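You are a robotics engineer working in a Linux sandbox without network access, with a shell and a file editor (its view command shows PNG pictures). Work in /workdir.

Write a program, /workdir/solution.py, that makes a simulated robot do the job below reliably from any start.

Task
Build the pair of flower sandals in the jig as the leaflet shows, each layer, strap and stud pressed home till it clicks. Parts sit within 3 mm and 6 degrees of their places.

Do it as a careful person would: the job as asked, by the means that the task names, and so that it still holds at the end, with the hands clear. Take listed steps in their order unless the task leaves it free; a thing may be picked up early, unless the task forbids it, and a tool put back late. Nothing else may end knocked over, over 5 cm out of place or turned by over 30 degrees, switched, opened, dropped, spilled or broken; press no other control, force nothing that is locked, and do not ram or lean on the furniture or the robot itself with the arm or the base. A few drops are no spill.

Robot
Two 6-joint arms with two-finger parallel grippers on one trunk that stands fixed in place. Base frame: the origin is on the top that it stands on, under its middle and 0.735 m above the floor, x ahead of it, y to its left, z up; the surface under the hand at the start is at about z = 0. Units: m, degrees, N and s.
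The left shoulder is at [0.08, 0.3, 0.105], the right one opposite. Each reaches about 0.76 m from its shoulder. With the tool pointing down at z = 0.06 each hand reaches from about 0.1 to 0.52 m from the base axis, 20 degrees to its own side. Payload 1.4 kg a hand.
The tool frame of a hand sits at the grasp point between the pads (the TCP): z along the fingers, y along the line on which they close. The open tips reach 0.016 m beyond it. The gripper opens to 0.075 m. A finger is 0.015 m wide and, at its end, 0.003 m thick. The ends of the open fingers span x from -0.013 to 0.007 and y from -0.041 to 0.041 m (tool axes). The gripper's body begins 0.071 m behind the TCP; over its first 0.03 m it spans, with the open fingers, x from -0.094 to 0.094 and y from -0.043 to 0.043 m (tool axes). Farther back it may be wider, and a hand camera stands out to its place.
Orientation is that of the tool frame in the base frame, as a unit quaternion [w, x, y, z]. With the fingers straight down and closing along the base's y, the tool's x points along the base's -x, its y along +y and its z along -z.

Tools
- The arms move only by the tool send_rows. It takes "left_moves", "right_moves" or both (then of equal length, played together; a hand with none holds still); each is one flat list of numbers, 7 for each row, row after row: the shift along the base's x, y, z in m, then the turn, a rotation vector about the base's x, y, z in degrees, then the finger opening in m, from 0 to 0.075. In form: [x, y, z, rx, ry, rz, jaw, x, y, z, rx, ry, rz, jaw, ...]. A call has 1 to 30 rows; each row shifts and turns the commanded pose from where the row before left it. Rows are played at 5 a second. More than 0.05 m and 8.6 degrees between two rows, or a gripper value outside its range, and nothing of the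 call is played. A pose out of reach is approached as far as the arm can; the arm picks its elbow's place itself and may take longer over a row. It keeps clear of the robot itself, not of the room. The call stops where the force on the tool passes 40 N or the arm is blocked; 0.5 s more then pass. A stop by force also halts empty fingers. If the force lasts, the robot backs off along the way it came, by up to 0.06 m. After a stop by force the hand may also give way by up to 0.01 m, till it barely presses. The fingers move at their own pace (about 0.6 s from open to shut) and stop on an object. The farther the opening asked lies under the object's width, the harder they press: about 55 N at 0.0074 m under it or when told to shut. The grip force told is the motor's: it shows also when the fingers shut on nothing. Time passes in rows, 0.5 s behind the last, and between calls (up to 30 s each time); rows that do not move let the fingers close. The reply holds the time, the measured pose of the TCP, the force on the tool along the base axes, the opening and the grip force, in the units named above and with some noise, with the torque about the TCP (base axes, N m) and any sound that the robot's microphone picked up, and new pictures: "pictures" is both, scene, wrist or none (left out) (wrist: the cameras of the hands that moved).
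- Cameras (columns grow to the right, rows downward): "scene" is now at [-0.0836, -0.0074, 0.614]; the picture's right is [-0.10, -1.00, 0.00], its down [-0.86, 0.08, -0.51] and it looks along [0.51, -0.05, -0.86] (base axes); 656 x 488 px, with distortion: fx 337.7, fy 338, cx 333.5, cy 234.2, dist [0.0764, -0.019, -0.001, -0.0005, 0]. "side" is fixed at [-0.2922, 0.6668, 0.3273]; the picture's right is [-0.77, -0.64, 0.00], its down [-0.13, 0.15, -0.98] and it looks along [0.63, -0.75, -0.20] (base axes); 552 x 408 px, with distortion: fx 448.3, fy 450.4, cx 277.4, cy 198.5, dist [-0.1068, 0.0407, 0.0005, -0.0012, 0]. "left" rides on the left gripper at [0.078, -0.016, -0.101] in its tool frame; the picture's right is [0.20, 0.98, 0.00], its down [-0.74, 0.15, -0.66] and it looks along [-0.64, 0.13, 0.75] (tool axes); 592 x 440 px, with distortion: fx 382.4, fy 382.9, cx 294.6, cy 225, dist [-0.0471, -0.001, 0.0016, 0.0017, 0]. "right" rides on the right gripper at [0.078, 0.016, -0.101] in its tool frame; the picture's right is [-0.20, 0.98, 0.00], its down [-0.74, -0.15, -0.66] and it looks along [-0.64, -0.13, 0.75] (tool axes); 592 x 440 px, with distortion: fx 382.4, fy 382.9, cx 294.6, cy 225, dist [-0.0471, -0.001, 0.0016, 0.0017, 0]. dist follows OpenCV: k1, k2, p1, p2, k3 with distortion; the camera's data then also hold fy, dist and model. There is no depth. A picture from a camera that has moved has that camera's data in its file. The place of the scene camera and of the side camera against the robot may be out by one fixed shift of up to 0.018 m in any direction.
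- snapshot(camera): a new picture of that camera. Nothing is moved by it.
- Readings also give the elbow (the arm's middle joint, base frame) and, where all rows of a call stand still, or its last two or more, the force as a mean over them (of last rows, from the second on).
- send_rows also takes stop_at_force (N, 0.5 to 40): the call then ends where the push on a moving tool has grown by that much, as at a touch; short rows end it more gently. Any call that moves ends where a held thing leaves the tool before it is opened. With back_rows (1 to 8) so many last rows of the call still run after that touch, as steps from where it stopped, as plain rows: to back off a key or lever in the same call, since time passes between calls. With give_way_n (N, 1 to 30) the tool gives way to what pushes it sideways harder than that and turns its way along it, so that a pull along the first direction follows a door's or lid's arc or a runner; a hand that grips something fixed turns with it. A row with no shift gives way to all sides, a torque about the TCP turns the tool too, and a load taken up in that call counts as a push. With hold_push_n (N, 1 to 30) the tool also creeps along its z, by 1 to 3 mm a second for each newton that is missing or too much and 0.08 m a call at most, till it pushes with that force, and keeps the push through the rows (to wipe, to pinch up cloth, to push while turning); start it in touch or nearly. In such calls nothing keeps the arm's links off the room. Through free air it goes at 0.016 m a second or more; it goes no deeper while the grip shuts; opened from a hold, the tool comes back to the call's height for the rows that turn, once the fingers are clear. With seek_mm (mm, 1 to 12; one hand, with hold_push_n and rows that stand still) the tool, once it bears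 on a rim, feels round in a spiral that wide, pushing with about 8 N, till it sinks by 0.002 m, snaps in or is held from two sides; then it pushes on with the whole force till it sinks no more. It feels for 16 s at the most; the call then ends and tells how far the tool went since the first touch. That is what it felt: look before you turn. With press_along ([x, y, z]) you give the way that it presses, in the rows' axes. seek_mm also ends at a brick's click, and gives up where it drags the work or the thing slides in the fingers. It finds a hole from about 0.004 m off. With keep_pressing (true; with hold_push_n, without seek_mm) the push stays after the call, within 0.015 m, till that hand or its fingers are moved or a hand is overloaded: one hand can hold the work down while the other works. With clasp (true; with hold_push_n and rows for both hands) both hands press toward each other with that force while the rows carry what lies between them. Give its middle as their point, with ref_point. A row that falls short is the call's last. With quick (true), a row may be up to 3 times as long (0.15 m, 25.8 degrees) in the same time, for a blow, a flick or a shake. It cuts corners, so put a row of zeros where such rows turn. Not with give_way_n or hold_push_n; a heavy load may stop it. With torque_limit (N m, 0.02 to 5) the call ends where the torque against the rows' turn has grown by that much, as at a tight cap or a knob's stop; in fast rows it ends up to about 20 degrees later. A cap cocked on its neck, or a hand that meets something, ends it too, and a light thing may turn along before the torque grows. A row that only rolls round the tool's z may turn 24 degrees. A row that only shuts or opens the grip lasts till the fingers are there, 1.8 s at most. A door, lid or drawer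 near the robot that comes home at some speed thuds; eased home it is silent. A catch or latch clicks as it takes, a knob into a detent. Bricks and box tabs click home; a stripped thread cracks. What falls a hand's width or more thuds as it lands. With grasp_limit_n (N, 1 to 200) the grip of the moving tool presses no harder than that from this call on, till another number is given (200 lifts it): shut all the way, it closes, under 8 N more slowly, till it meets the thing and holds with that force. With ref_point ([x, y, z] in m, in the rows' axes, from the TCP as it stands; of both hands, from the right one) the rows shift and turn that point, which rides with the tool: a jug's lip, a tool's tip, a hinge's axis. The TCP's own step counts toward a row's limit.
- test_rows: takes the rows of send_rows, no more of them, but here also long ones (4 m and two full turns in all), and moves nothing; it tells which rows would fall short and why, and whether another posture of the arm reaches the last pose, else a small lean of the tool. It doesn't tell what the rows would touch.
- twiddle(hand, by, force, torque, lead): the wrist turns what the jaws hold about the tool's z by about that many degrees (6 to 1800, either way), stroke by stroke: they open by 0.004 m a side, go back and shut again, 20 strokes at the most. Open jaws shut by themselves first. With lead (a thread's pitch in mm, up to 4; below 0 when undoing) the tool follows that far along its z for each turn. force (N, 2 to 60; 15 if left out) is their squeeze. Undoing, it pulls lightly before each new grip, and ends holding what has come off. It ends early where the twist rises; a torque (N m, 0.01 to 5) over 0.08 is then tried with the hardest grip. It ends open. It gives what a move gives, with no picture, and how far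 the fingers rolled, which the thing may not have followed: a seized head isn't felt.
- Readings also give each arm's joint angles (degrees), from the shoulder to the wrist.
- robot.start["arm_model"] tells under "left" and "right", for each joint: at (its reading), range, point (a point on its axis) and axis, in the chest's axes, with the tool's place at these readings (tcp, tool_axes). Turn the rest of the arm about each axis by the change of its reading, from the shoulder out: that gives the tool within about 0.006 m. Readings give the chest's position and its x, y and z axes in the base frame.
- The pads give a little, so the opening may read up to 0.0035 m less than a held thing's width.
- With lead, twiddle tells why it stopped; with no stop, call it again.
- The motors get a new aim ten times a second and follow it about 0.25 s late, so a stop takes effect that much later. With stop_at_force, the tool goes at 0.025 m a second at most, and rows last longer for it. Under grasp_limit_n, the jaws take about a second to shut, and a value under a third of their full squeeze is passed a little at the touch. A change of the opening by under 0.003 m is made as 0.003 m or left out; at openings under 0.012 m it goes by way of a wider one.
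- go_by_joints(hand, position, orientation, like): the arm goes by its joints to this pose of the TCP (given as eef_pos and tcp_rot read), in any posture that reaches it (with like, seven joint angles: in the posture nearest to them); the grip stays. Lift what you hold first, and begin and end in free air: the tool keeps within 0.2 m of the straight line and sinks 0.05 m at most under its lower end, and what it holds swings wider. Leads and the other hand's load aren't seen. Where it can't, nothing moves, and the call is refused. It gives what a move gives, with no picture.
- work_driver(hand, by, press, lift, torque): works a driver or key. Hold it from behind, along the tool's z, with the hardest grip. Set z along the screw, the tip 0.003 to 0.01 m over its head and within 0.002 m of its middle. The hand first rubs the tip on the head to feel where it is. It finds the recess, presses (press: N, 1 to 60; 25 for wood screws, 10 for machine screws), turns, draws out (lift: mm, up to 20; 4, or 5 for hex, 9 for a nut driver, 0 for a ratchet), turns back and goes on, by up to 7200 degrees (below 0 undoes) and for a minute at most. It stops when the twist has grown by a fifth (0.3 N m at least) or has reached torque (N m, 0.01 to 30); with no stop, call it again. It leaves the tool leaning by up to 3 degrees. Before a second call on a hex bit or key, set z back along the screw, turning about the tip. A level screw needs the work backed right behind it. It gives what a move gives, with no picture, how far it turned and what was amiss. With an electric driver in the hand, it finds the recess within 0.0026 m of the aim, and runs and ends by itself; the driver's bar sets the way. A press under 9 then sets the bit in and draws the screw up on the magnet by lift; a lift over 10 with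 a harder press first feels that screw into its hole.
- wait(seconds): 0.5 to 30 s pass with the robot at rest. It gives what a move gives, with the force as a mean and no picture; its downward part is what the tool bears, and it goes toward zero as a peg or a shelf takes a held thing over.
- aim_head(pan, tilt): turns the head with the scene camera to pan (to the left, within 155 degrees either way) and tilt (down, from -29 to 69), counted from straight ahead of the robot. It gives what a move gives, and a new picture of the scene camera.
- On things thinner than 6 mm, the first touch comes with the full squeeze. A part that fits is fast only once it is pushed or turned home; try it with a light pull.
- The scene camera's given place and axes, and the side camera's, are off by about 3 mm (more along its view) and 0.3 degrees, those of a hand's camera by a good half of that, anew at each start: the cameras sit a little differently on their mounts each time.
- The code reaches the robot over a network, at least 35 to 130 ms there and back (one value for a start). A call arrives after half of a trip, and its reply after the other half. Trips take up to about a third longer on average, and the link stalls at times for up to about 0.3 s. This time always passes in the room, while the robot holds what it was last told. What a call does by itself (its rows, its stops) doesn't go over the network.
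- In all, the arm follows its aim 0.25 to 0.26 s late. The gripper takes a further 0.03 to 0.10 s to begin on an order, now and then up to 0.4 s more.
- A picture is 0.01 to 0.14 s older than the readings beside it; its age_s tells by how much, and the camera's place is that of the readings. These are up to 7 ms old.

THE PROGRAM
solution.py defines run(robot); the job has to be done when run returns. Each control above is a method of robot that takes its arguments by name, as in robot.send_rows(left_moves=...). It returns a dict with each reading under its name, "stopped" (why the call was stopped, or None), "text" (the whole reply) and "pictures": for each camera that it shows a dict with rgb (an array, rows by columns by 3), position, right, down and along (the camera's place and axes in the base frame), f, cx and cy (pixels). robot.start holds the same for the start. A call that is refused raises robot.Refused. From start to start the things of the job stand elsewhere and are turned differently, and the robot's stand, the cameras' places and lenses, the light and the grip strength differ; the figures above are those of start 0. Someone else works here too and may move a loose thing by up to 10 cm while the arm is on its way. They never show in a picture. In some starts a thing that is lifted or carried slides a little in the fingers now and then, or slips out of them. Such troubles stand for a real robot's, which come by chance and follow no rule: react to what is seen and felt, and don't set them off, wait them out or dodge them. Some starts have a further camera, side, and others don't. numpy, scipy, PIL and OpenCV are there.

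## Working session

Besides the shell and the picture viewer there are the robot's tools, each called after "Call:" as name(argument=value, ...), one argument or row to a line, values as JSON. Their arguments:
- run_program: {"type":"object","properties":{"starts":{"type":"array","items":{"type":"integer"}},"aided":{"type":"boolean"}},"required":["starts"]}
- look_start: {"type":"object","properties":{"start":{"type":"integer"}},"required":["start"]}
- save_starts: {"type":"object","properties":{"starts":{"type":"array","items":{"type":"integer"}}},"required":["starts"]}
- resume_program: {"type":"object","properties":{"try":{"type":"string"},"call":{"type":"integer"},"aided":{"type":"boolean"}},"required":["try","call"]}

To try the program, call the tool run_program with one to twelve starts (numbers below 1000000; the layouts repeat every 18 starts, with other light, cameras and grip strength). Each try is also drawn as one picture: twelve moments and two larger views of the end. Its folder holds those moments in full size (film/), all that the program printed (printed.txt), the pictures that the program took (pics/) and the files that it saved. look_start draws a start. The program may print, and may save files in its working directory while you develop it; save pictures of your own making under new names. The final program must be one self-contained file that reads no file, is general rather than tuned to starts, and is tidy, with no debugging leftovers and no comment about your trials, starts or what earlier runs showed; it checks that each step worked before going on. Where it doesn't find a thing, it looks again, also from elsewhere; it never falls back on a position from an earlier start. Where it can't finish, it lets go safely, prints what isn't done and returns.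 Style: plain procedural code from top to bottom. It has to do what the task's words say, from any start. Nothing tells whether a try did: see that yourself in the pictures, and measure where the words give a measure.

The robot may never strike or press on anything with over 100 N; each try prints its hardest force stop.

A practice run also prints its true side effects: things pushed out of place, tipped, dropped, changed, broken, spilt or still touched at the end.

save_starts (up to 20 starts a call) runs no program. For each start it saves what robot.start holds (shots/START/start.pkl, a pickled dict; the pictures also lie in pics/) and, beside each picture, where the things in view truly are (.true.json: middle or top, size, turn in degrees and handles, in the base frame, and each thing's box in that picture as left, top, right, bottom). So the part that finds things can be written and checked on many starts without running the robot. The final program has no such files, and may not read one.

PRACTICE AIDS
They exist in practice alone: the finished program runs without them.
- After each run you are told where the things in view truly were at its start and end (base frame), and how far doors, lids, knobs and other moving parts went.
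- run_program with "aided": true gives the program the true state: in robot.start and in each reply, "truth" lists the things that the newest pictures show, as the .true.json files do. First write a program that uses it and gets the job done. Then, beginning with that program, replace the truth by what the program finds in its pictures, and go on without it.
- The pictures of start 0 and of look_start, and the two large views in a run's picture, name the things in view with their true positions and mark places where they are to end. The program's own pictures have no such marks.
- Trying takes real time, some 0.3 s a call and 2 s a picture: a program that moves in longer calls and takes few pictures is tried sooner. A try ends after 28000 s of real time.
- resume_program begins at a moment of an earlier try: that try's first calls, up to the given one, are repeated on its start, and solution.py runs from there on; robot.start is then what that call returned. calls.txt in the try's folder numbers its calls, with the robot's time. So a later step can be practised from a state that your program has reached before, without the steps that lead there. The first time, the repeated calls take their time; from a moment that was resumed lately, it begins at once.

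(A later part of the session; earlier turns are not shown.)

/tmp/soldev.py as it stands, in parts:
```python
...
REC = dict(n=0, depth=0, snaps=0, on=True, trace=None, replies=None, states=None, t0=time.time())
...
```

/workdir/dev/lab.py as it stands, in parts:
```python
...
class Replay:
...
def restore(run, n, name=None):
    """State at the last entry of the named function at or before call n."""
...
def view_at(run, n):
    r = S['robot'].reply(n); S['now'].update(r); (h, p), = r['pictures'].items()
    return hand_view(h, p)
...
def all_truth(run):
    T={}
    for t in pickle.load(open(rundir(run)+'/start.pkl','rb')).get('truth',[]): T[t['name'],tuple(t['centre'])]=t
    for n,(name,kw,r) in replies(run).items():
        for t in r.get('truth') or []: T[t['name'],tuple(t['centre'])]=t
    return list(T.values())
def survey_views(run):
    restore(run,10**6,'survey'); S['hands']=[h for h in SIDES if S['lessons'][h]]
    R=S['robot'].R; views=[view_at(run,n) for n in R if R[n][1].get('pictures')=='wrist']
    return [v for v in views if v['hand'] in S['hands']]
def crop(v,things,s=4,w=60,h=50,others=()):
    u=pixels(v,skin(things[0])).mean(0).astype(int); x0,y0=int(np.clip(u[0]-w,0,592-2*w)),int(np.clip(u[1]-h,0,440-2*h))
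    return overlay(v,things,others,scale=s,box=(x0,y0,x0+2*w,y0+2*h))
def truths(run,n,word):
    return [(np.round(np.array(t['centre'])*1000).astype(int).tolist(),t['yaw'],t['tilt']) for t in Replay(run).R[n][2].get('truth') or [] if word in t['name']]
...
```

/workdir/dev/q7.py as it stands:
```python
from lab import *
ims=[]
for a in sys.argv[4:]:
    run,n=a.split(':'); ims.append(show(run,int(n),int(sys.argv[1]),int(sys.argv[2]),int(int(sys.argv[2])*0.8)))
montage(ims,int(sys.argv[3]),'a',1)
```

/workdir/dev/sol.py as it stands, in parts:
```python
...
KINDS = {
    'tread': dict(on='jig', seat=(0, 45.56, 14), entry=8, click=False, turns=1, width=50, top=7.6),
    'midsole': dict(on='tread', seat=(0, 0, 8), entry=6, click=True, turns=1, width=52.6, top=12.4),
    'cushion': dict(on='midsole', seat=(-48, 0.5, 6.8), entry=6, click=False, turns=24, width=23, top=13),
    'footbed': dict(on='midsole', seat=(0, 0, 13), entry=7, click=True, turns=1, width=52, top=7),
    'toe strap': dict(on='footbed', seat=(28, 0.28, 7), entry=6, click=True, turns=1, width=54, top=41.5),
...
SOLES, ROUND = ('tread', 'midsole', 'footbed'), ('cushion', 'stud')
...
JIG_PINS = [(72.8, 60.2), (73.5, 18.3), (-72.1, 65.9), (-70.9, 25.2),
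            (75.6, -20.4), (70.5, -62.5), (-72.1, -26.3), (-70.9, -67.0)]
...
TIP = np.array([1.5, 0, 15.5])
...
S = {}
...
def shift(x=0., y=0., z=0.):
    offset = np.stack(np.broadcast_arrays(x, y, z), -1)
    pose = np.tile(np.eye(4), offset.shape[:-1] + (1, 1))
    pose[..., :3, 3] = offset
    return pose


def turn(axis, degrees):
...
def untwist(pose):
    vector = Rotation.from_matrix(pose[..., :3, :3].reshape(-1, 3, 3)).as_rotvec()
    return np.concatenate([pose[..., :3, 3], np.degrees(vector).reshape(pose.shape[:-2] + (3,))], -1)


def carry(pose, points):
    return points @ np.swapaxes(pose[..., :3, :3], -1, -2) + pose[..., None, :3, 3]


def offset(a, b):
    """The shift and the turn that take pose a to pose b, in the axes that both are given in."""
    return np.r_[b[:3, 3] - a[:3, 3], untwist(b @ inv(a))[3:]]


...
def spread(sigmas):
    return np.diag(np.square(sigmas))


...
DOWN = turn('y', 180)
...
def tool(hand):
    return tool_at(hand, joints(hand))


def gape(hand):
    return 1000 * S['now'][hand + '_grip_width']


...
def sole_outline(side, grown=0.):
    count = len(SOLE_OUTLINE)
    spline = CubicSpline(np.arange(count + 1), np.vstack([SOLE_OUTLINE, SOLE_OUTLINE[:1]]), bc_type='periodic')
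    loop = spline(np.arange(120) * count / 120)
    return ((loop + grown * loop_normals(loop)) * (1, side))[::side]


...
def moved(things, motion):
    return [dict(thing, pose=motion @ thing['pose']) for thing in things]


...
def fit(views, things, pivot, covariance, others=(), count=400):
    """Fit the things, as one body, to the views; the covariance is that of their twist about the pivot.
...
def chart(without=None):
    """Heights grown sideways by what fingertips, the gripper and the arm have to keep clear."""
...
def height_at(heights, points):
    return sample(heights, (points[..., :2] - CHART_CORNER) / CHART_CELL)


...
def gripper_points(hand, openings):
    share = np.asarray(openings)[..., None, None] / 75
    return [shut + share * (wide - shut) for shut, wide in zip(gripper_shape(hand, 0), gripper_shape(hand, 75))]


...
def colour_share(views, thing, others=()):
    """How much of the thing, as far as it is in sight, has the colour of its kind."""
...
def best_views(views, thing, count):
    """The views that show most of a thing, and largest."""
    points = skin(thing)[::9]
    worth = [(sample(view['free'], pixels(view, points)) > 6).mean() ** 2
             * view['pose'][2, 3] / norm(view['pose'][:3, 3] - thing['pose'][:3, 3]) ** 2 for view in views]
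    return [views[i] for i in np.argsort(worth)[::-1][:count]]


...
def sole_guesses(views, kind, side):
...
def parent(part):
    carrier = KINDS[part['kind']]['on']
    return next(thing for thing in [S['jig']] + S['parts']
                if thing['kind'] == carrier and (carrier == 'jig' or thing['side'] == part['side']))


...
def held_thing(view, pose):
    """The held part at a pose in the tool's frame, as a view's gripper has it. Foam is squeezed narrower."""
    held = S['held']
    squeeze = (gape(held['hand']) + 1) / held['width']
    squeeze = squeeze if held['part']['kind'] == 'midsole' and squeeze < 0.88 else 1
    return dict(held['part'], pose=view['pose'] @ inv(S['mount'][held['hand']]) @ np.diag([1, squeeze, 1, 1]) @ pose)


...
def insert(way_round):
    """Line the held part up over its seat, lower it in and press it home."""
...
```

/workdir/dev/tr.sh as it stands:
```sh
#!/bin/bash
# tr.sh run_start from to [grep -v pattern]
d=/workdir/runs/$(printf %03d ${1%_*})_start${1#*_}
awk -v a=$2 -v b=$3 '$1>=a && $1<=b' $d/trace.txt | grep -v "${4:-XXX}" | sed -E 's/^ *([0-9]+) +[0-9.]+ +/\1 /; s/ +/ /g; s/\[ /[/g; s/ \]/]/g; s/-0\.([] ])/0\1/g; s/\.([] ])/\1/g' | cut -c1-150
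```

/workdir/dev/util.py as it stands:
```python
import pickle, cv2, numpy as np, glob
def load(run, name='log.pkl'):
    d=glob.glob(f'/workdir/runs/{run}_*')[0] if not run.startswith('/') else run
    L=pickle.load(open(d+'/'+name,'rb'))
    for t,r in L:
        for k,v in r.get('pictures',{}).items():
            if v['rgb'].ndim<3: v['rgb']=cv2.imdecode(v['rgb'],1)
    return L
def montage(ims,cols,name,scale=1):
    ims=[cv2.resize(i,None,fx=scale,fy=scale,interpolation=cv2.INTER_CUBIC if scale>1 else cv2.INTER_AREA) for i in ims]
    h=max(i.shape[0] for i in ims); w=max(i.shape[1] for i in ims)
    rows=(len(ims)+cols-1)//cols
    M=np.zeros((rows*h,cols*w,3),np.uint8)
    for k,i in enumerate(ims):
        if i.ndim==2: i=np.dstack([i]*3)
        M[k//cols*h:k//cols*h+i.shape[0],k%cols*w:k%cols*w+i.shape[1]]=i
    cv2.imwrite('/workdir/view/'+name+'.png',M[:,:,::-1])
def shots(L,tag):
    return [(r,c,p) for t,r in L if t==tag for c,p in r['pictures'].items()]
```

Call:
run_program(
  starts=[5,6,7,9,10,11],
  aided=true,
)

```text
start 5: the program ran to its end; ended at 1225 s after 748 calls; force stops 0; side effects: none; picture: runs/017_start5/film.png
truly, at the start (base frame, m): left tread sole middle [0.247, 0.131, 0.007], turned 1.0 degrees; heel cushion middle [0.593, 0.253, 0.007], turned 130.0 degrees; strap flower middle [0.478, 0.061, 0.003], turned -164.0 degrees; right tread sole middle [0.233, -0.197, 0.007], turned -14.0 degrees; heel cushion middle [0.45, -0.326, 0.007], turned -107.0 degrees; strap flower middle [0.461, -0.004, 0.003], turned -106.0 degrees; left midsole middle [0.443, 0.131, 0.009], turned 0.0 degrees; left footbed middle [0.256, 0.252, 0.016], turned 17.0 degrees; left toe strap middle [0.45, 0.229, 0.011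], turned 167.0 degrees; left instep strap middle [0.499, 0.301, 0.011], turned -2.0 degrees; flower stud middle [0.477, -0.126, 0.006], turned -166.0 degrees; right midsole middle [0.451, -0.206, 0.009], turned 1.0 degrees; right footbed middle [0.334, -0.321, 0.016], turned -11.0 degrees; right toe strap middle [0.601, -0.405, 0.011], turned -127.0 degrees; right instep strap middle [0.542, -0.295, 0.011], turned -123.0 degrees; flower stud middle [0.51, -0.124, 0.006], turned 3.0 degrees
truly, at the end (base frame, m): left tread sole middle [0.305, 0.007, 0.021], turned 0.0 degrees; heel cushion middle [0.256, 0.007, 0.036], turned 179.0 degrees; strap flower middle [0.333, 0.006, 0.075], turned -143.0 degrees; right tread sole middle [0.304, -0.085, 0.021], turned 1.0 degrees; heel cushion middle [0.255, -0.086, 0.036], turned -72.0 degrees; strap flower middle [0.332, -0.083, 0.075], turned -142.0 degrees; left midsole middle [0.305, 0.007, 0.031], turned 1.0 degrees; left footbed middle [0.305, 0.007, 0.039], turned 0.0 degrees; left toe strap middle [0.333, 0.006, 0.06], turned 0.0 degrees; left instep strap middle [0.29, 0.009, 0.059], turned 0.0 degrees; flower stud middle [0.332, -0.084, 0.084], turned -74.0 degrees; right midsole middle [0.304, -0.085, 0.031], turned 1.0 degrees; right footbed middle [0.304, -0.085, 0.039], turned 1.0 degrees; right toe strap middle [0.332, -0.084, 0.06], turned 0.0 degrees; right instep strap middle [0.289, -0.087, 0.059], turned 0.0 degrees; flower stud middle [0.333, 0.006, 0.084], turned -44.0 degrees
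the left stud needs another grasp
Both sandals are built.

start 6: the program ran to its end; ended at 1170 s after 743 calls; force stops 0; side effects: none; picture: runs/017_start6/film.png
truly, at the start (base frame, m): left tread sole middle [0.182, 0.086, 0.007], turned 33.0 degrees; heel cushion middle [0.477, -0.082, 0.007], turned -55.0 degrees; strap flower middle [0.455, -0.005, 0.003], turned 28.0 degrees; right tread sole middle [0.23, -0.211, 0.007], turned -2.0 degrees; heel cushion middle [0.485, -0.132, 0.007], turned 9.0 degrees; strap flower middle [0.526, -0.416, 0.003], turned 180.0 degrees; left midsole middle [0.411, 0.133, 0.009], turned -13.0 degrees; left footbed middle [0.205, 0.223, 0.016], turned -8.0 degrees; left toe strap middle [0.465, 0.258, 0.011], turned 96.0 degrees; left instep strap middle [0.375, 0.23, 0.011], turned 87.0 degrees; flower stud middle [0.168, -0.138, 0.006], turned -39.0 degrees; right midsole middle [0.465, -0.21, 0.009], turned 0.0 degrees; right footbed middle [0.249, -0.303, 0.016], turned 1.0 degrees; right toe strap middle [0.237, -0.398, 0.011], turned -7.0 degrees; right instep strap middle [0.454, -0.324, 0.011], turned 84.0 degrees; flower stud middle [0.504, -0.299, 0.006], turned 91.0 degrees
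truly, at the end (base frame, m): left tread sole middle [0.304, 0.006, 0.021], turned -1.0 degrees; heel cushion middle [0.256, 0.006, 0.036], turned 135.0 degrees; strap flower middle [0.331, 0.005, 0.075], turned -3.0 degrees; right tread sole middle [0.306, -0.085, 0.021], turned -1.0 degrees; heel cushion middle [0.258, -0.085, 0.036], turned -156.0 degrees; strap flower middle [0.333, -0.085, 0.075], turned 148.0 degrees; left midsole middle [0.304, 0.006, 0.031], turned 0.0 degrees; left footbed middle [0.304, 0.006, 0.039], turned 0.0 degrees; left toe strap middle [0.332, 0.005, 0.06], turned -1.0 degrees; left instep strap middle [0.289, 0.008, 0.059], turned 1.0 degrees; flower stud middle [0.332, 0.005, 0.084], turned 171.0 degrees; right midsole middle [0.306, -0.085, 0.031], turned -1.0 degrees; right footbed middle [0.306, -0.085, 0.039], turned -1.0 degrees; right toe strap middle [0.334, -0.085, 0.06], turned -1.0 degrees; right instep strap middle [0.291, -0.087, 0.059], turned 0.0 degrees; flower stud middle [0.334, -0.085, 0.084], turned 123.0 degrees
something is in the way of the left toe strap
Both sandals are built.

start 7: the simulator could not run this start; take another

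start 9: the program ran to its end; ended at 1367 s after 829 calls; force stops 0; side effects: none; picture: runs/017_start9/film.png
truly, at the start (base frame, m): left tread sole middle [0.225, 0.125, 0.007], turned -10.0 degrees; heel cushion middle [0.433, -0.06, 0.007], turned 103.0 degrees; strap flower middle [0.164, -0.016, 0.003], turned -17.0 degrees; right tread sole middle [0.274, -0.203, 0.007], turned 3.0 degrees; heel cushion middle [0.507, -0.382, 0.007], turned -149.0 degrees; strap flower middle [0.387, -0.174, 0.003], turned 145.0 degrees; left midsole middle [0.465, 0.13, 0.009], turned 0.0 degrees; left footbed middle [0.306, 0.263, 0.016], turned 10.0 degrees; left toe strap middle [0.438, 0.234, 0.011], turned 57.0 degrees; left instep strap middle [0.527, 0.254, 0.011], turned 55.0 degrees; flower stud middle [0.489, -0.334, 0.006], turned -54.0 degrees; right midsole middle [0.38, -0.345, 0.009], turned 75.0 degrees; right footbed middle [0.207, -0.3, 0.016], turned 7.0 degrees; right toe strap middle [0.255, -0.412, 0.011], turned -163.0 degrees; right instep strap middle [0.478, -0.241, 0.011], turned 104.0 degrees; flower stud middle [0.46, -0.195, 0.006], turned -16.0 degrees
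truly, at the end (base frame, m): left tread sole middle [0.304, 0.004, 0.021], turned -1.0 degrees; heel cushion middle [0.256, 0.007, 0.036], turned -63.0 degrees; strap flower middle [0.332, 0.003, 0.075], turned -2.0 degrees; right tread sole middle [0.305, -0.085, 0.021], turned 0.0 degrees; heel cushion middle [0.256, -0.085, 0.036], turned 94.0 degrees; strap flower middle [0.333, -0.086, 0.075], turned 143.0 degrees; left midsole middle [0.304, 0.004, 0.031], turned -2.0 degrees; left footbed middle [0.304, 0.004, 0.039], turned -2.0 degrees; left toe strap middle [0.332, 0.003, 0.06], turned -2.0 degrees; left instep strap middle [0.289, 0.007, 0.059], turned -3.0 degrees; flower stud middle [0.333, -0.086, 0.084], turned 2.0 degrees; right midsole middle [0.305, -0.085, 0.031], turned -1.0 degrees; right footbed middle [0.305, -0.085, 0.039], turned -1.0 degrees; right toe strap middle [0.333, -0.086, 0.06], turned -1.0 degrees; right instep strap middle [0.29, -0.088, 0.059], turned 0.0 degrees; flower stud middle [0.332, 0.003, 0.084], turned 29.0 degrees
the left midsole is not where it was
the left midsole is not where it was
the left midsole is not where it was
the left midsole is not where it was
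the right flower is not where it was
Both sandals are built.

start 10: the program ran to its end; ended at 1398 s after 769 calls; force stops 0; side effects: none; picture: runs/017_start10/film.png
truly, at the start (base frame, m): left tread sole middle [0.162, 0.118, 0.007], turned -132.0 degrees; heel cushion middle [0.48, -0.079, 0.007], turned -158.0 degrees; strap flower middle [0.569, 0.275, 0.003], turned -142.0 degrees; right tread sole middle [0.221, -0.154, 0.007], turned 0.0 degrees; heel cushion middle [0.281, 0.149, 0.007], turned 29.0 degrees; strap flower middle [0.451, 0.11, 0.003], turned 144.0 degrees; left midsole middle [0.444, 0.19, 0.009], turned 178.0 degrees; left footbed middle [0.238, 0.288, 0.016], turned 17.0 degrees; left toe strap middle [0.423, 0.289, 0.011], turned 38.0 degrees; left instep strap middle [0.393, 0.368, 0.011], turned -16.0 degrees; flower stud middle [0.182, -0.015, 0.006], turned 167.0 degrees; right midsole middle [0.465, -0.16, 0.009], turned 0.0 degrees; right footbed middle [0.318, -0.247, 0.016], turned 1.0 degrees; right toe strap middle [0.548, -0.259, 0.011], turned 163.0 degrees; right instep strap middle [0.43, -0.323, 0.011], turned 163.0 degrees; flower stud middle [0.456, 0.043, 0.006], turned -134.0 degrees
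truly, at the end (base frame, m): left tread sole middle [0.306, 0.055, 0.021], turned 0.0 degrees; heel cushion middle [0.256, -0.036, 0.036], turned -69.0 degrees; strap flower middle [0.333, 0.054, 0.075], turned -142.0 degrees; right tread sole middle [0.304, -0.034, 0.021], turned 2.0 degrees; heel cushion middle [0.258, 0.055, 0.036], turned -7.0 degrees; strap flower middle [0.332, -0.032, 0.075], turned 146.0 degrees; left midsole middle [0.306, 0.055, 0.031], turned 0.0 degrees; left footbed middle [0.306, 0.055, 0.039], turned 0.0 degrees; left toe strap middle [0.333, 0.054, 0.06], turned -1.0 degrees; left instep strap middle [0.29, 0.057, 0.059], turned -1.0 degrees; flower stud middle [0.332, -0.032, 0.084], turned -57.0 degrees; right midsole middle [0.304, -0.034, 0.031], turned 2.0 degrees; right footbed middle [0.304, -0.034, 0.039], turned 3.0 degrees; right toe strap middle [0.332, -0.032, 0.06], turned 2.0 degrees; right instep strap middle [0.289, -0.037, 0.059], turned 3.0 degrees; flower stud middle [0.333, 0.054, 0.084], turned -118.0 degrees
the right tread is not where it was
Both sandals are built.

start 11: the program ran to its end; ended at 1287 s after 807 calls; force stops 0; side effects: none; picture: runs/017_start11/film.png
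truly, at the start (base frame, m): left tread sole middle [0.25, -0.158, 0.007], turned 1.0 degrees; heel cushion middle [0.463, -0.321, 0.007], turned -30.0 degrees; strap flower middle [0.458, 0.006, 0.003], turned 73.0 degrees; right tread sole middle [0.281, -0.495, 0.007], turned -159.0 degrees; heel cushion middle [0.613, -0.633, 0.007], turned 155.0 degrees; strap flower middle [0.438, -0.372, 0.003], turned -92.0 degrees; left midsole middle [0.465, -0.17, 0.009], turned 0.0 degrees; left footbed middle [0.285, -0.07, 0.016], turned 0.0 degrees; left toe strap middle [0.466, -0.082, 0.011], turned -20.0 degrees; left instep strap middle [0.104, -0.008, 0.011], turned -100.0 degrees; flower stud middle [0.367, 0.031, 0.006], turned 57.0 degrees; right midsole middle [0.437, -0.481, 0.009], turned -92.0 degrees; right footbed middle [0.25, -0.627, 0.016], turned -9.0 degrees; right toe strap middle [0.449, -0.613, 0.011], turned -90.0 degrees; right instep strap middle [0.337, -0.727, 0.011], turned -172.0 degrees; flower stud middle [0.35, -0.165, 0.006], turned -10.0 degrees
truly, at the end (base frame, m): left tread sole middle [0.305, -0.294, 0.021], turned -1.0 degrees; heel cushion middle [0.256, -0.293, 0.036], turned -135.0 degrees; strap flower middle [0.332, -0.294, 0.075], turned 0.0 degrees; right tread sole middle [0.305, -0.385, 0.021], turned 0.0 degrees; heel cushion middle [0.256, -0.385, 0.036], turned -83.0 degrees; strap flower middle [0.333, -0.385, 0.075], turned -143.0 degrees; left midsole middle [0.305, -0.294, 0.031], turned -1.0 degrees; left footbed middle [0.305, -0.294, 0.039], turned 0.0 degrees; left toe strap middle [0.333, -0.295, 0.06], turned 0.0 degrees; left instep strap middle [0.29, -0.292, 0.059], turned -1.0 degrees; flower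 stud middle [0.333, -0.295, 0.084], turned 147.0 degrees; right midsole middle [0.305, -0.385, 0.031], turned 0.0 degrees; right footbed middle [0.305, -0.385, 0.039], turned 0.0 degrees; right toe strap middle [0.332, -0.385, 0.06], turned 1.0 degrees; right instep strap middle [0.289, -0.388, 0.059], turned -1.0 degrees; flower stud middle [0.332, -0.385, 0.084], turned 109.0 degrees
something is in the way of the right cushion
something is in the way of the right cushion
the left stud is not where it was
Both sandals are built.
```

```bash
cd /workdir/dev; cat > q20.py <<'E'
from lab import *
# final deviations from the nominal places, by the program's own model and by truth
for run in sys.argv[1:]:
    restore(run,10**6)
    out=[]
    for p in S['parts']:
        if p['kind'] in('tread','footbed','toe strap','instep strap') and p['home']:
            k=p; nom=np.eye(4); chain=[]
            while k['kind']!='jig': chain.append(k); k=parent(k)
            for c in chain[::-1]:
                x,y,z=KINDS[c['kind']]['seat']; nom=nom@shift(x,y*c['side'],z)
            d=offset(nom,p['pose']); out.append(f"{p['name'][0]}{p['kind'][:3]} {d[0]:.1f},{d[1]:.1f},{d[5]:.1f}")
    print(run,' | '.join(out))
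E
python q20.py 17_5 17_6 17_9 17_10 17_11 16_1 16_2 16_3 16_4 16_8; python - <<'E'
import sys; sys.path.insert(0,'/workdir/dev')
from lab import *
print({t['name'] for t in all_truth('17_10')})
E
./tr.sh 17_10 0 2000 | awk '/fit_part right tread/{f=1} /fit_part left midsole/{f=0} f' | tail -22
```

```text
17_5 ltre 1.4,-0.4,-0.4 | rtre 0.1,1.3,1.1 | lfoo -0.4,0.9,-0.1 | rfoo -1.0,0.9,1.0 | ltoe -0.1,0.7,-0.6 | rtoe -0.3,1.1,0.6 | lins 0.2,1.0,-0.5 | rins -0.9,0.5,0.3
17_6 ltre -1.5,0.8,0.5 | rtre 1.3,1.2,-0.2 | lfoo -1.1,0.1,-0.4 | rfoo 0.3,1.2,-0.1 | ltoe -1.4,-0.2,-0.6 | rtoe 1.9,1.3,0.9 | lins -1.0,0.3,0.3 | rins 0.8,1.2,0.2
17_9 ltre -0.8,-1.8,-1.7 | rtre 0.9,2.1,-0.0 | lfoo -1.3,-1.5,-2.5 | rfoo -0.6,0.5,-0.7 | ltoe -1.2,-2.8,-1.8 | rtoe -0.5,-0.1,-0.8 | lins -0.6,-0.8,-2.9 | rins -0.5,0.5,-0.8
17_10 ltre -1.0,-0.4,-0.7 | rtre -0.0,3.3,2.9 | lfoo -0.6,-0.9,-0.6 | rfoo -1.7,1.9,2.8 | ltoe -0.6,-1.4,-0.7 | rtoe -1.6,3.1,2.1 | lins -0.1,-0.7,-0.5 | rins -1.2,1.0,2.7
17_11 ltre -0.2,0.5,-0.8 | rtre -1.1,0.9,-0.1 | lfoo 0.0,0.3,-0.4 | rfoo -0.4,1.0,-0.3 | ltoe 0.5,-0.2,-0.4 | rtoe 0.0,0.7,0.7 | lins 1.1,0.3,-1.2 | rins -0.2,1.0,-1.5
16_1 ltre -2.6,0.2,0.4 | rtre -0.9,0.9,1.2 | lfoo -2.2,-0.0,-0.0 | rfoo -1.4,0.9,0.5 | ltoe -1.9,-0.2,-0.7 | rtoe -1.4,0.9,0.2 | lins -1.5,0.2,0.2 | rins -1.6,0.7,-0.4
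16_2 ltre -1.7,-0.2,-0.8 | rtre -0.4,1.6,0.1 | lfoo -0.6,-0.4,-1.2 | rfoo -0.7,0.9,-0.2 | ltoe -0.2,-1.2,-1.1 | rtoe -1.0,0.7,-0.3 | lins 0.2,-0.1,-1.4 | rins -1.0,0.9,-0.4
16_3 ltre 1.0,1.1,-0.2 | rtre -0.8,1.6,2.1 | lfoo 0.6,0.6,-0.0 | rfoo -1.5,2.3,2.9 | ltoe 0.3,0.3,0.4 | rtoe -2.1,3.8,2.4 | lins 1.1,0.1,0.2 | rins -1.1,1.4,2.1
16_4 ltre -0.9,0.7,0.4 | rtre 0.3,1.6,0.2 | lfoo -0.8,0.8,-0.1 | rfoo -0.8,1.9,0.3 | ltoe -0.1,0.6,-1.2 | rtoe -0.3,1.7,-0.3 | lins -0.1,0.6,-1.1 | rins -0.5,1.6,-0.2
16_8 ltre 0.0,1.1,0.8 | rtre -0.6,1.3,2.1 | lfoo -0.1,-0.0,0.3 | rfoo -1.5,2.2,1.8 | ltoe 0.5,0.1,0.2 | rtoe -1.2,2.7,1.6 | lins 0.7,0.1,0.0 | rins -1.1,1.4,1.6
{'right instep strap', 'right toe strap', 'flower stud', 'left tread sole', 'strap flower', 'left midsole', 'right midsole', 'left instep strap', 'right tread sole', 'right footbed', 'left footbed', 'left toe strap', 'heel cushion'}
136 travel right [45 16.5 97.8 58.4 4.5 45.5] 0.0s
137 go [-0.9 0 0.3 0.1 0 -0.1] z 58.6 F [0.4 0.5 0.4]
138 fit tread 1 q=0.58 n=125 [-0.3 0.2 0 0.3 0.2 0]
138 fit tread 1 q=0.58 n=125 [-0.3 0.2 0 0.3 0.2 0]
138 fit jig 2 q=0.63 n=262 [-0.1 0.7 0.6 0.1 -0.1 0]
138 aim [-0.7 -0.8 -21.8 0.3 -0.1 -0.1] slip [1.8 -1.5 -8.7 -4.1 10.1 -0.5]
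139 go [-0.2 -0.4 0.1 0 0 -0.1] z 47.4 F [-0.8 -0.5 1.3]
140 fit tread 1 q=0.54 n=125 [-0.4 0.2 0 0.3 0.2 -0.1]
140 fit tread 1 q=0.54 n=125 [-0.4 0.3 0.4 0.9 0 -0.4]
140 fit jig 2 q=0.58 n=255 [-0.3 0.6 0.4 0.2 0 0.2]
140 aim [-0.5 -0.7 -10.8 0.2 0.1 -0.2] slip [1.8 -1.5 -8.7 -4.2 10.1 -0.4]
141 go [-0.2 0.2 1.6 0 0 -0.1] z 45.8 F [0.6 0.9 -2.1]
142 go [-0.3 0.2 0.4 0 0 -0.1] z 44.6 F [1.1 1 -1.3]
143 go [-0.1 -1.5 -1 0 0.1 0.2] z 43.3 F [-0.5 -0.6 -0.3]
144 go [0.7 1.2 0.6 0.3 -0.1 0] z 41.8 F [1.2 0.4 -0.7]
145 push 5 [-20 -50.1 33.6] F [0.9 -0.2 4.3] w 47.3
146 push 12 [-19.9 -49.7 32.2] F [-0.9 -1 11.7] w 47.3
147 fingers 65 -> 65.0 0.0
149 go [-0.4 1.5 -0.4 0.5 0.1 -0.3] z 68.5 F [2 1.6 0.3]
150 fit jig 2 q=0.57 n=302 [-0.3 -0.1 0 0.1 0.1 0.1]
150 fit tread 1 q=0.71 n=164 [-0.7 2 -0.6 1.7 -0.5 2.1]
150 inspect True clicked False truth [304 -34 21] yaw 2.0 tilt 0 z [0.014, 0.028] | mine [311.8 -28.5 14]
```

```bash
cd /workdir/dev; for r in 17_6 17_11; do ./tr.sh $r 0 2000 | grep -B5 "in the way" | grep -v "travel"; done; ./tr.sh 17_9 0 2000 | grep -B1 "TROUBLE\|left midsole \[" | cut -c1-120; ./tr.sh 17_11 0 2000 | grep -B2 "left stud is not"; ./tr.sh 17_6 0 2000 | awk '/straighten right/{f=1} f' | grep -v "travel\|fit jig"
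```

```text
353 put_down [71.5 -202.8 7.6 -2.8 -3.3 -81.2] [71.5 -202.8 6 0 0 -81.2]
356 go [-0.1 0.4 -0.3 0.1 -0.2 0.2] z 29.0 F [0.3 0.7 1.8]
357 fit toe strap 1 q=0.92 n=78 [-2.7 -0.1 -2.6 -0.6 -0.5 -1]
359 go [0.1 -1.6 -5.8 -1.1 0.5 0] z 19.8 F [-4 -7.5 23.8]
359 TROUBLE put_down something is in the way of the left toe strap
240 go [-0.3 -0.3 -2.1 -0.1 0.4 -0.2] z 26.1 F [3 -2.3 -0.5]
241 fit cushion 1 q=0.63 n=35 [-0.2 0.1 0.2 -0.2 3 0.5]
241 fit cushion 1 q=0.76 n=34 [-0.1 0 -0.8 -0.8 5.7 1.8]
243 go [1.5 0.4 -3.7 0.4 0.2 0.3] z 17.9 F [0.7 -1.6 13.9]
243 TROUBLE put_down something is in the way of the right cushion
--
247 go [0.4 0.3 2.4 -0.3 -0.2 -0.1] z 25.9 F [-7.7 3.7 0.6]
248 fit cushion 1 q=0.60 n=35 [0 0 -0.1 -0.1 -0.4 0.4]
248 fit cushion 1 q=0.54 n=35 [-1 -0.9 1.3 0 -1.7 -0.2]
250 go [0.1 0 -2.6 0.1 -0.1 0.3] z 17.9 F [-1.2 -1.4 10.6]
250 TROUBLE put_down something is in the way of the right cushion
78 right tread [-32.8 -164.2 0 0 0 2.8]
78 left midsole [-0.2 304.7 0 0 0 9.2]
--
78 right tread [-32.8 -164.2 0 0 0 2.8]
78 left midsole [-0.2 304.7 0 0 0 9.2]
--
151 fit midsole 1 q=0.36 n=196 [3.6 -0.2 0.3 0.1 -0.1 0.6]
151 TROUBLE locate the left midsole is not where it was
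--
156 identify 2.2s
156 left midsole [1.3 305.7 0 0 0 11]
--
161 fit midsole 1 q=0.35 n=189 [1.6 -2 0.8 0.1 -0.1 -1.3]
161 TROUBLE locate the left midsole is not where it was
--
165 identify 2.3s
165 left midsole [1.2 310 0 0 0 11.5]
--
170 fit midsole 1 q=0.30 n=213 [6.4 -1.4 1.7 0 -0.1 0.1]
170 TROUBLE locate the left midsole is not where it was
--
174 identify 2.3s
174 left midsole [0.4 307.2 0 0 0 10.9]
--
179 fit midsole 1 q=0.35 n=192 [2.7 -1.6 2.2 0.3 -0.4 2.1]
179 TROUBLE locate the left midsole is not where it was
--
192 identify 0.8s
192 left midsole [161.5 170.4 0 0 0 0.4]
--
688 fit flower 1 q=0.16 n=108 [5.9 3.8 0 0 0 -3.9]
688 TROUBLE locate the right flower is not where it was
686 go [-0.6 -0.9 -2 -0.2 0.3 0.3] z 31.4 F [-0.2 -0.3 1]
687 fit stud 1 q=0.16 n=44 [3.9 -3.8 0.5 0 0 0]
687 TROUBLE locate the left stud is not where it was
713 straighten right flower
719 fit flower 1 q=0.72 n=257 [-1.3 -0.6 0.2 -0.2 -0.2 13.2]
719 plan right flower right grip [-0.9 1.2 16.7 0 0 126] seating True 0.4s
720 fingers 44 -> 44.0 0.1
722 go [-0.1 0.5 0.2 0 -0.1 0] z 123.4 F [-1.7 -1.1 -0.9]
723 fit flower 1 q=0.84 n=91 [-1.6 -0.9 -0.1 -0.1 -0.1 0.6]
723 located [28.2 -45.4 71.6 -0.1 -0.1 14.7] truth [333 -86 75] yaw 159.0 tilt 0 z [0.072, 0.078] | mine [328.2 -92.9 71.7]
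724 go [-0.4 0 -0.1 0 -0.2 0.2] z 102.3 F [0.4 0.1 0.7]
725 fit flower 1 q=0.84 n=90 [-0.6 0.3 0 -0.1 0 -0.1]
725 located [27.6 -45.1 71.7 -0.1 0 14.6] truth [333 -86 75] yaw 159.0 tilt 0 z [0.072, 0.078] | mine [327.6 -92.6 71.7]
727 go [0.7 0.1 1.6 0.1 0.2 -0.2] z 91.4 F [1.7 1.5 -0.2]
729 go [0.1 0.2 -0.4 0.2 0.1 0.2] z 88.4 F [0.2 0.3 1.8]
730 fingers 0 -> 29.1 39.3
732 go [0 -1 -0.2 -0.1 0 0] z 87.6 F [0.5 0.4 0.2]
733 fingers 44 -> 44.1 0.1
734 go [-0.2 0 0.3 0 -0.1 0] z 122.5 F [-0.1 -1 -1]
742 fit flower 1 q=0.76 n=262 [-1.4 -0.2 0.3 0.1 -0.1 3.3]
742 stand_down
743 cpu 157.145599926 wall 1762.3899738788605
```

```bash
cd /workdir/dev; python - <<'E'
from lab import *
restore('17_6',353,'put_down')
for side in (1,-1):
    loop=sole_outline(side,-0.35)+(0,45.56*side)
    print(side,[round(norm(loop-p,axis=1).min()-4.5,1) for p in JIG_PINS if p[1]*side>0])
h=S['held']['hand']; S['now'].update(Replay('17_6').R[359][2]); T=tool(h); print(h,untwist(T@DOWN), untwist(S['held']['grip']@DOWN))
maps=chart(S['held']['part']); tips,body=gripper_points(h,gape(h))
for P in (tips,body):
    b=carry(T,P); g=b[:,2]-height_at(maps['tips'],b); k=np.argsort(g)[:3]; print(np.c_[P[k],b[k],g[k]])
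print(truths('17_6',357,'toe strap'))
v=view_at('17_6',357); 
montage([cv2.resize(v['rgb'].astype(np.uint8),None,fx=1,fy=1)],1,'a')
views=survey_views('17_9')
S['surveyed']=True
import lab
restore('17_9',78,'fit_part'); R=S['robot'].R
views=[view_at('17_9',n) for n in R if R[n][1].get('pictures')=='wrist' and n<=78]
for p in S['parts']: p['lost']=True
REC['fits']=False
for kind in SOLES:
    for side in (1,-1):
        g=sorted(sole_guesses(views,kind,side),key=lambda o:-o['rating'])[:3]
        print(kind,side,[(round(o['rating'],2),untwist(o['pose'])[[0,1,2,5]].round().tolist(),round(colour_share(best_views(views,o,2),o),2)) for o in g])
E
```

```text
1 [np.float64(1.4), np.float64(1.6), np.float64(1.3), np.float64(1.4)]
-1 [np.float64(1.5), np.float64(1.4), np.float64(1.4), np.float64(1.4)]
right [  73.2 -210.9   25.6   27.    31.9  -78.5] [14.3  0.  11.7  0.  41.   0. ]
[[  -4.2   29.1   15.5  100.9 -200.4   10.6   10.6]
 [  -4.2   27.3   15.5   99.1 -200.7   10.6   10.6]
 [  -4.2  -27.3   15.5   45.1 -208.6   11.    11. ]]
[[-105.    55.1  -65.   145.4 -324.3   10.7   10.7]
 [-105.    41.3  -65.   131.7 -326.3   10.8   10.8]
 [-105.    27.5  -65.   118.1 -328.3   11.    11. ]]
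[([378, -242, 35], -81.0, 5), ([237, -398, 11], -7.0, 91)]
tread 1 [(np.float64(0.71), [-82.0, 165.0, 0.0, -10.0], np.float64(0.89)), (np.float64(0.4), [-33.0, -164.0, 0.0, 5.0], np.float64(0.9)), (np.float64(0.22), [47.0, 371.0, 0.0, -9.0], np.float64(0.93))]
tread -1 [(np.float64(0.72), [-33.0, -164.0, 0.0, 3.0], np.float64(0.95)), (np.float64(0.27), [-81.0, 166.0, 0.0, -11.0], np.float64(0.84))]
midsole 1 [(np.float64(0.58), [1.0, 305.0, 0.0, 10.0], np.float64(0.48)), (np.float64(0.46), [161.0, 170.0, 0.0, -1.0], np.float64(0.94)), (np.float64(0.3), [75.0, -307.0, 0.0, -98.0], np.float64(0.65))]
midsole -1 [(np.float64(0.76), [74.0, -307.0, 0.0, 75.0], np.float64(0.72)), (np.float64(0.36), [161.0, 170.0, 0.0, -2.0], np.float64(0.88)), (np.float64(0.35), [-0.0, 306.0, 0.0, 9.0], np.float64(0.46))]
footbed 1 [(np.float64(0.83), [1.0, 305.0, 12.0, 10.0], np.float64(0.93)), (np.float64(0.37), [2.0, 306.0, 0.0, 8.0], np.float64(0.85)), (np.float64(0.34), [-101.0, -262.0, 12.0, 8.0], np.float64(0.78))]
footbed -1 [(np.float64(0.62), [-101.0, -262.0, 12.0, 7.0], np.float64(0.76)), (np.float64(0.39), [-101.0, -265.0, 0.0, 7.0], np.float64(0.73)), (np.float64(0.34), [2.0, 306.0, 12.0, 9.0], np.float64(0.81))]
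```

View /workdir/runs/017_start10/film.png

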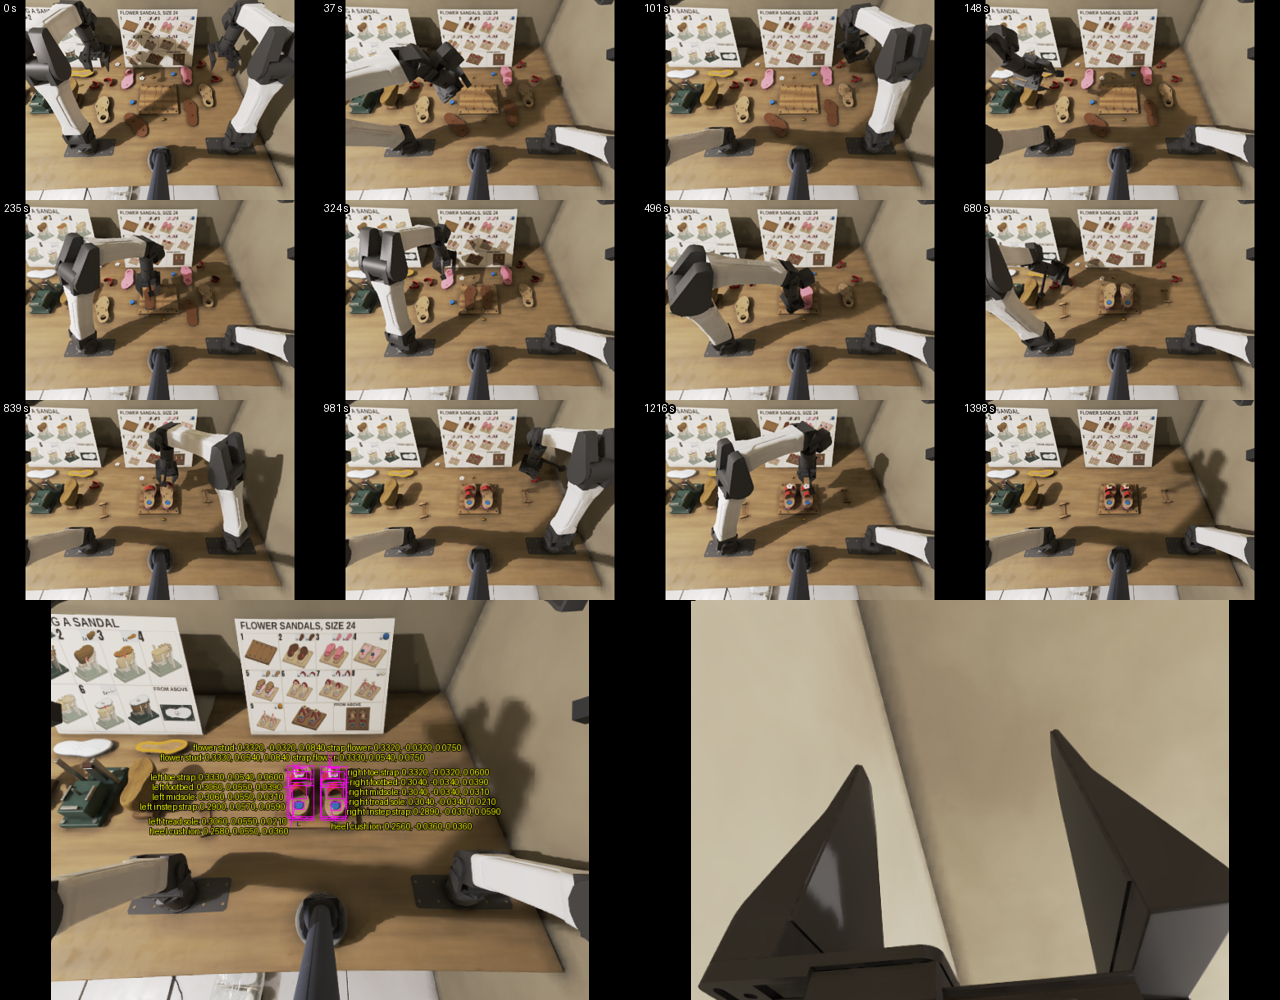

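```bash
cd /workdir/dev; ./tr.sh 17_10 118 137 "travel\| go " | cut -c1-130; python - <<'E'
from lab import *
for n in (130,131,132,133,134,135,138,140): print(n,truths('17_10',n,'right tread') if Replay('17_10').R[n][1].get('pictures') else '')
E
python q7.py 2 200 2 17_10:135 17_10:138
```

```text
121 identify 0.7s
121 right tread [-176.8 -132.3 0 0 0 -0.1]
121 left midsole [139.6 181.1 0 0 0 178.6]
121 right midsole [161.1 -169.4 0 0 0 0.1]
121 left cushion [-24.7 139.4 0 0 0 1.8]
121 right cushion [175.7 -90 0 0 0 1.4]
121 left footbed [-68.7 278.1 12 0 0 16.8]
121 right footbed [12.7 -256.5 12 0 0 0.8]
121 left toe strap [104.2 293.8 11.8 103.7 -32.5 97.4]
121 right toe strap [252.2 -256.7 11.8 44.9 -84.4 54.4]
121 left instep strap [91.2 376.9 10.8 67.6 -67.4 53.4]
121 right instep strap [131.6 -319.7 10.8 46.5 -84.9 60.4]
121 left flower [265 268.2 0 0 0 2.4]
121 right flower [146 101.9 0 0 0 0.4]
121 left stud [151.5 34.3 0 0 0 0.6]
121 right stud [-123.7 -25.1 0 0 0 2.8]
121 plan right tread right grip [-13.5 -3 17 0 0 0] seating True 0.5s
121 pick right tread right grip [-13.5 -3 17 0 0 0] seating True
122 fingers 65 -> 65.0 0.1
126 fit tread 1 q=0.60 n=156 [-2.1 0.5 0.1 0.2 0.1 -0.2]
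126 located [-178.9 -131.8 0.1 0.2 0.1 -0.3] truth [128 -122 7] yaw 0.0 tilt 0 z [0.0, 0.014] | mine [133.6 -116.8 0]
128 fit tread 1 q=0.62 n=157 [-0.2 -0.1 0.5 0.1 0.1 0]
128 located [-179 -131.9 0.5 0.1 0.1 -0.3] truth [128 -122 7] yaw 0.0 tilt 0 z [0.0, 0.014] | mine [133.5 -116.9 0]
133 fingers 0 -> 48.4 33.6
135 fit tread 1 q=0.30 n=114 [-2.8 -0.5 -0.7 -0.3 -0.8 -0.5]
135 fit tread 1 q=0.60 n=125 [-1.9 -1.4 5.9 3.8 9.9 0.4]
135 deliver
135 seat [0 0 0 0 0 0]
135 insert [0 0 0 0 0 0]
130 
131 
132 
133 
134 
135 [([128, -122, 36], -1.0, 14)]
138 [([302, -35, 49], 1.0, 4)]
140 [([302, -35, 38], 1.0, 4)]
 135  290.4 fit tread 1 q=0.62 n=125 [ 0.1  0.  -0.3  0.   0.1  0. ]
 135  290.4 fit tread 1 q=0.62 n=125 [ 0.1  0.  -0.4 -0.   0.2  0. ]
 137  295.4 fit tread 1 q=0.58 n=125 [-0.3  0.2 -0.   0.3  0.2  0. ]
 137  295.4 fit tread 1 q=0.58 n=125 [-0.3  0.2 -0.   0.3  0.2  0. ]
```

View /workdir/view/a.png

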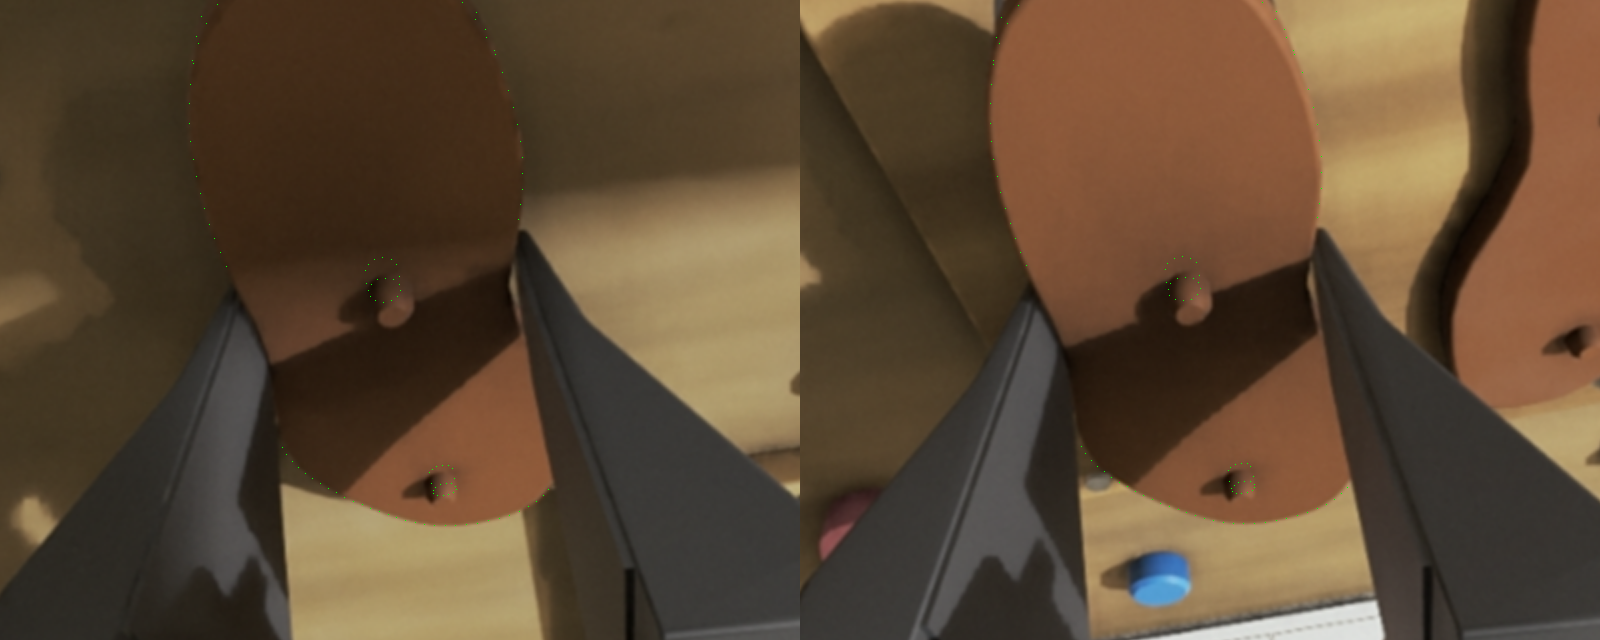

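```bash
cd /workdir/dev; cat > /tmp/x.py <<'E'
import sys; sys.path.insert(0,'/workdir/dev')
from lab import *
REC['fits']=False
for n in (135,138,140):
    restore('17_10',135,'deliver'); v=view_at('17_10',n); held=S['held']
    g=v['pose']@inv(S['mount'][held['hand']]); pivot=g@shift(*TIP)
    for sig,cnt in (((5,1,4,3,9,4),2500),((4,0.7,4,1,12,1.5),2500),((4,0.7,4,1,12,1.5),6000)):
        th=held_thing(v,inv(held['grip'])); out=[]
        for k in range(3):
            f=fit([v],[th],pivot,spread(sig),count=cnt); th=moved([th],f['motion'])[0]
            out.append(f"{f['quality']:.2f} {untwist(inv(pivot)@th['pose']@inv(g@inv(held['grip']))@pivot)}")
        print(n,*out)
E
python /tmp/x.py
```

```text
135 0.60 [-1.9 -1.4  5.9  3.8  9.9  0.4] 0.62 [-1.8 -1.3  5.5  3.8 10.1  0.5] 0.56 [-2.2 -1.5  6.6  4.1  9.5  0.3]
135 0.59 [-1.9 -1.2  5.4  2.5 10.1  0.5] 0.65 [-1.7 -1.3  5.1  3.6 10.3  0.5] 0.65 [-1.8 -1.3  5.3  3.7 10.2  0.4]
135 0.60 [-1.8 -1.2  5.3  2.6 10.2  0.5] 0.57 [-2.1 -1.5  6.4  3.4  9.8  0.6] 0.59 [-2.1 -1.5  6.4  3.9  9.7  0.4]
138 0.55 [-2.  -1.2  5.4  3.9 10.2  0.4] 0.58 [-2.3 -1.2  5.9  4.1 10.1  0.5] 0.58 [-2.3 -1.2  5.9  4.1 10.1  0.5]
138 0.53 [-2.2 -1.1  5.7  2.5 10.   0.5] 0.58 [-2.2 -1.2  5.9  4.  10.1  0.5] 0.58 [-2.3 -1.2  5.9  4.1 10.1  0.5]
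138 0.54 [-2.1 -1.1  5.7  2.7 10.1  0.5] 0.58 [-2.3 -1.2  5.9  4.  10.1  0.5] 0.58 [-2.2 -1.2  5.9  4.2 10.1  0.5]
140 0.57 [-2.2 -1.2  5.8  4.2 10.1  0.4] 0.51 [-2.3 -1.   5.7  5.2 10.1 -0.2] 0.50 [-2.3 -0.9  5.9  5.8  9.9 -0.5]
140 0.50 [-2.1 -1.1  5.4  2.7 10.2  0.4] 0.58 [-2.4 -1.3  6.3  4.1  9.9  0.4] 0.52 [-2.9 -1.7  7.8  4.6  9.2  0.1]
140 0.51 [-2.1 -1.1  5.4  2.8 10.2  0.5] 0.55 [-2.2 -1.2  5.8  4.  10.1  0.4] 0.56 [-2.2 -1.2  5.8  4.3 10.1  0.3]
```

```bash
cd /workdir/dev; cat > /tmp/x.py <<'E'
import sys; sys.path.insert(0,'/workdir/dev')
from lab import *
REC['fits']=False
ims=[]
for n in (135,138):
    restore('17_10',135,'deliver'); v=view_at('17_10',n); held=S['held']
    g=v['pose']@inv(S['mount'][held['hand']]); pivot=g@shift(*TIP)
    for sq,p0 in ((1,14),(0.96,12),(0.92,12),(0.88,12)):
        th=dict(held['part'],pose=pivot@turn('y',p0)@inv(pivot)@g@np.diag([1,sq,1,1])@inv(held['grip'])); out=[]; M=np.eye(4)
        for k in range(2):
            f=fit([v],[th],pivot,spread((2,0.7,1.5,1,2,1.5)),count=2500); th=moved([th],f['motion'])[0]; M=f['motion']@M
        print(n,sq,f"{f['quality']:.2f}",untwist(inv(pivot)@M@pivot)+(0,0,0,0,p0,0),gape(held['hand']))
        if n==138 and sq in(1,0.92): ims.append(crop(v,[th],2,200,160))
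montage(ims,2,'a',0.8)
E
python /tmp/x.py; grep -h "aim" ../runs/01[67]*/trace.txt | awk '{print}' | python -c "
import sys,re,numpy as np
A=np.array([[float(x) for x in re.findall(r'-?[\d.]+',l.split('slip')[1])] for l in sys.stdin if 'slip' in l]); print(len(A),np.percentile(abs(A),(50,90,97,100),axis=0).round(1))"
```

```text
135 1 0.66 [-1.7 -1.3  5.   3.5 10.4  0.1] 47.6
135 0.96 0.60 [-0.2 -1.   0.9  1.7 12.2  1.5] 47.6
135 0.92 0.58 [ 1.3 -0.2 -3.1  2.3 13.7  1.2] 47.6
135 0.88 0.60 [ 2.6  0.4 -6.7  3.4 15.2  0.8] 47.6
138 1 0.41 [-3.3 -0.4  2.1  2.4 12.7 -0.3] 47.6
138 0.96 0.61 [-0.5 -1.   1.8  1.9 11.9  1.6] 47.6
138 0.92 0.54 [ 0.  -0.8 -0.5  1.3 13.   1.7] 47.6
138 0.88 0.59 [ 1.8 -0.2 -4.7  1.7 14.6  1.9] 47.6
463 [[ 0.6  0.3  0.5  0.3  0.4  0.2]
 [ 1.7  1.3  5.   2.3  3.5  1. ]
 [ 2.8  2.   6.9  5.5  5.   1.8]
 [ 5.8  8.8  8.7 23.1 23.3  4.7]]
```

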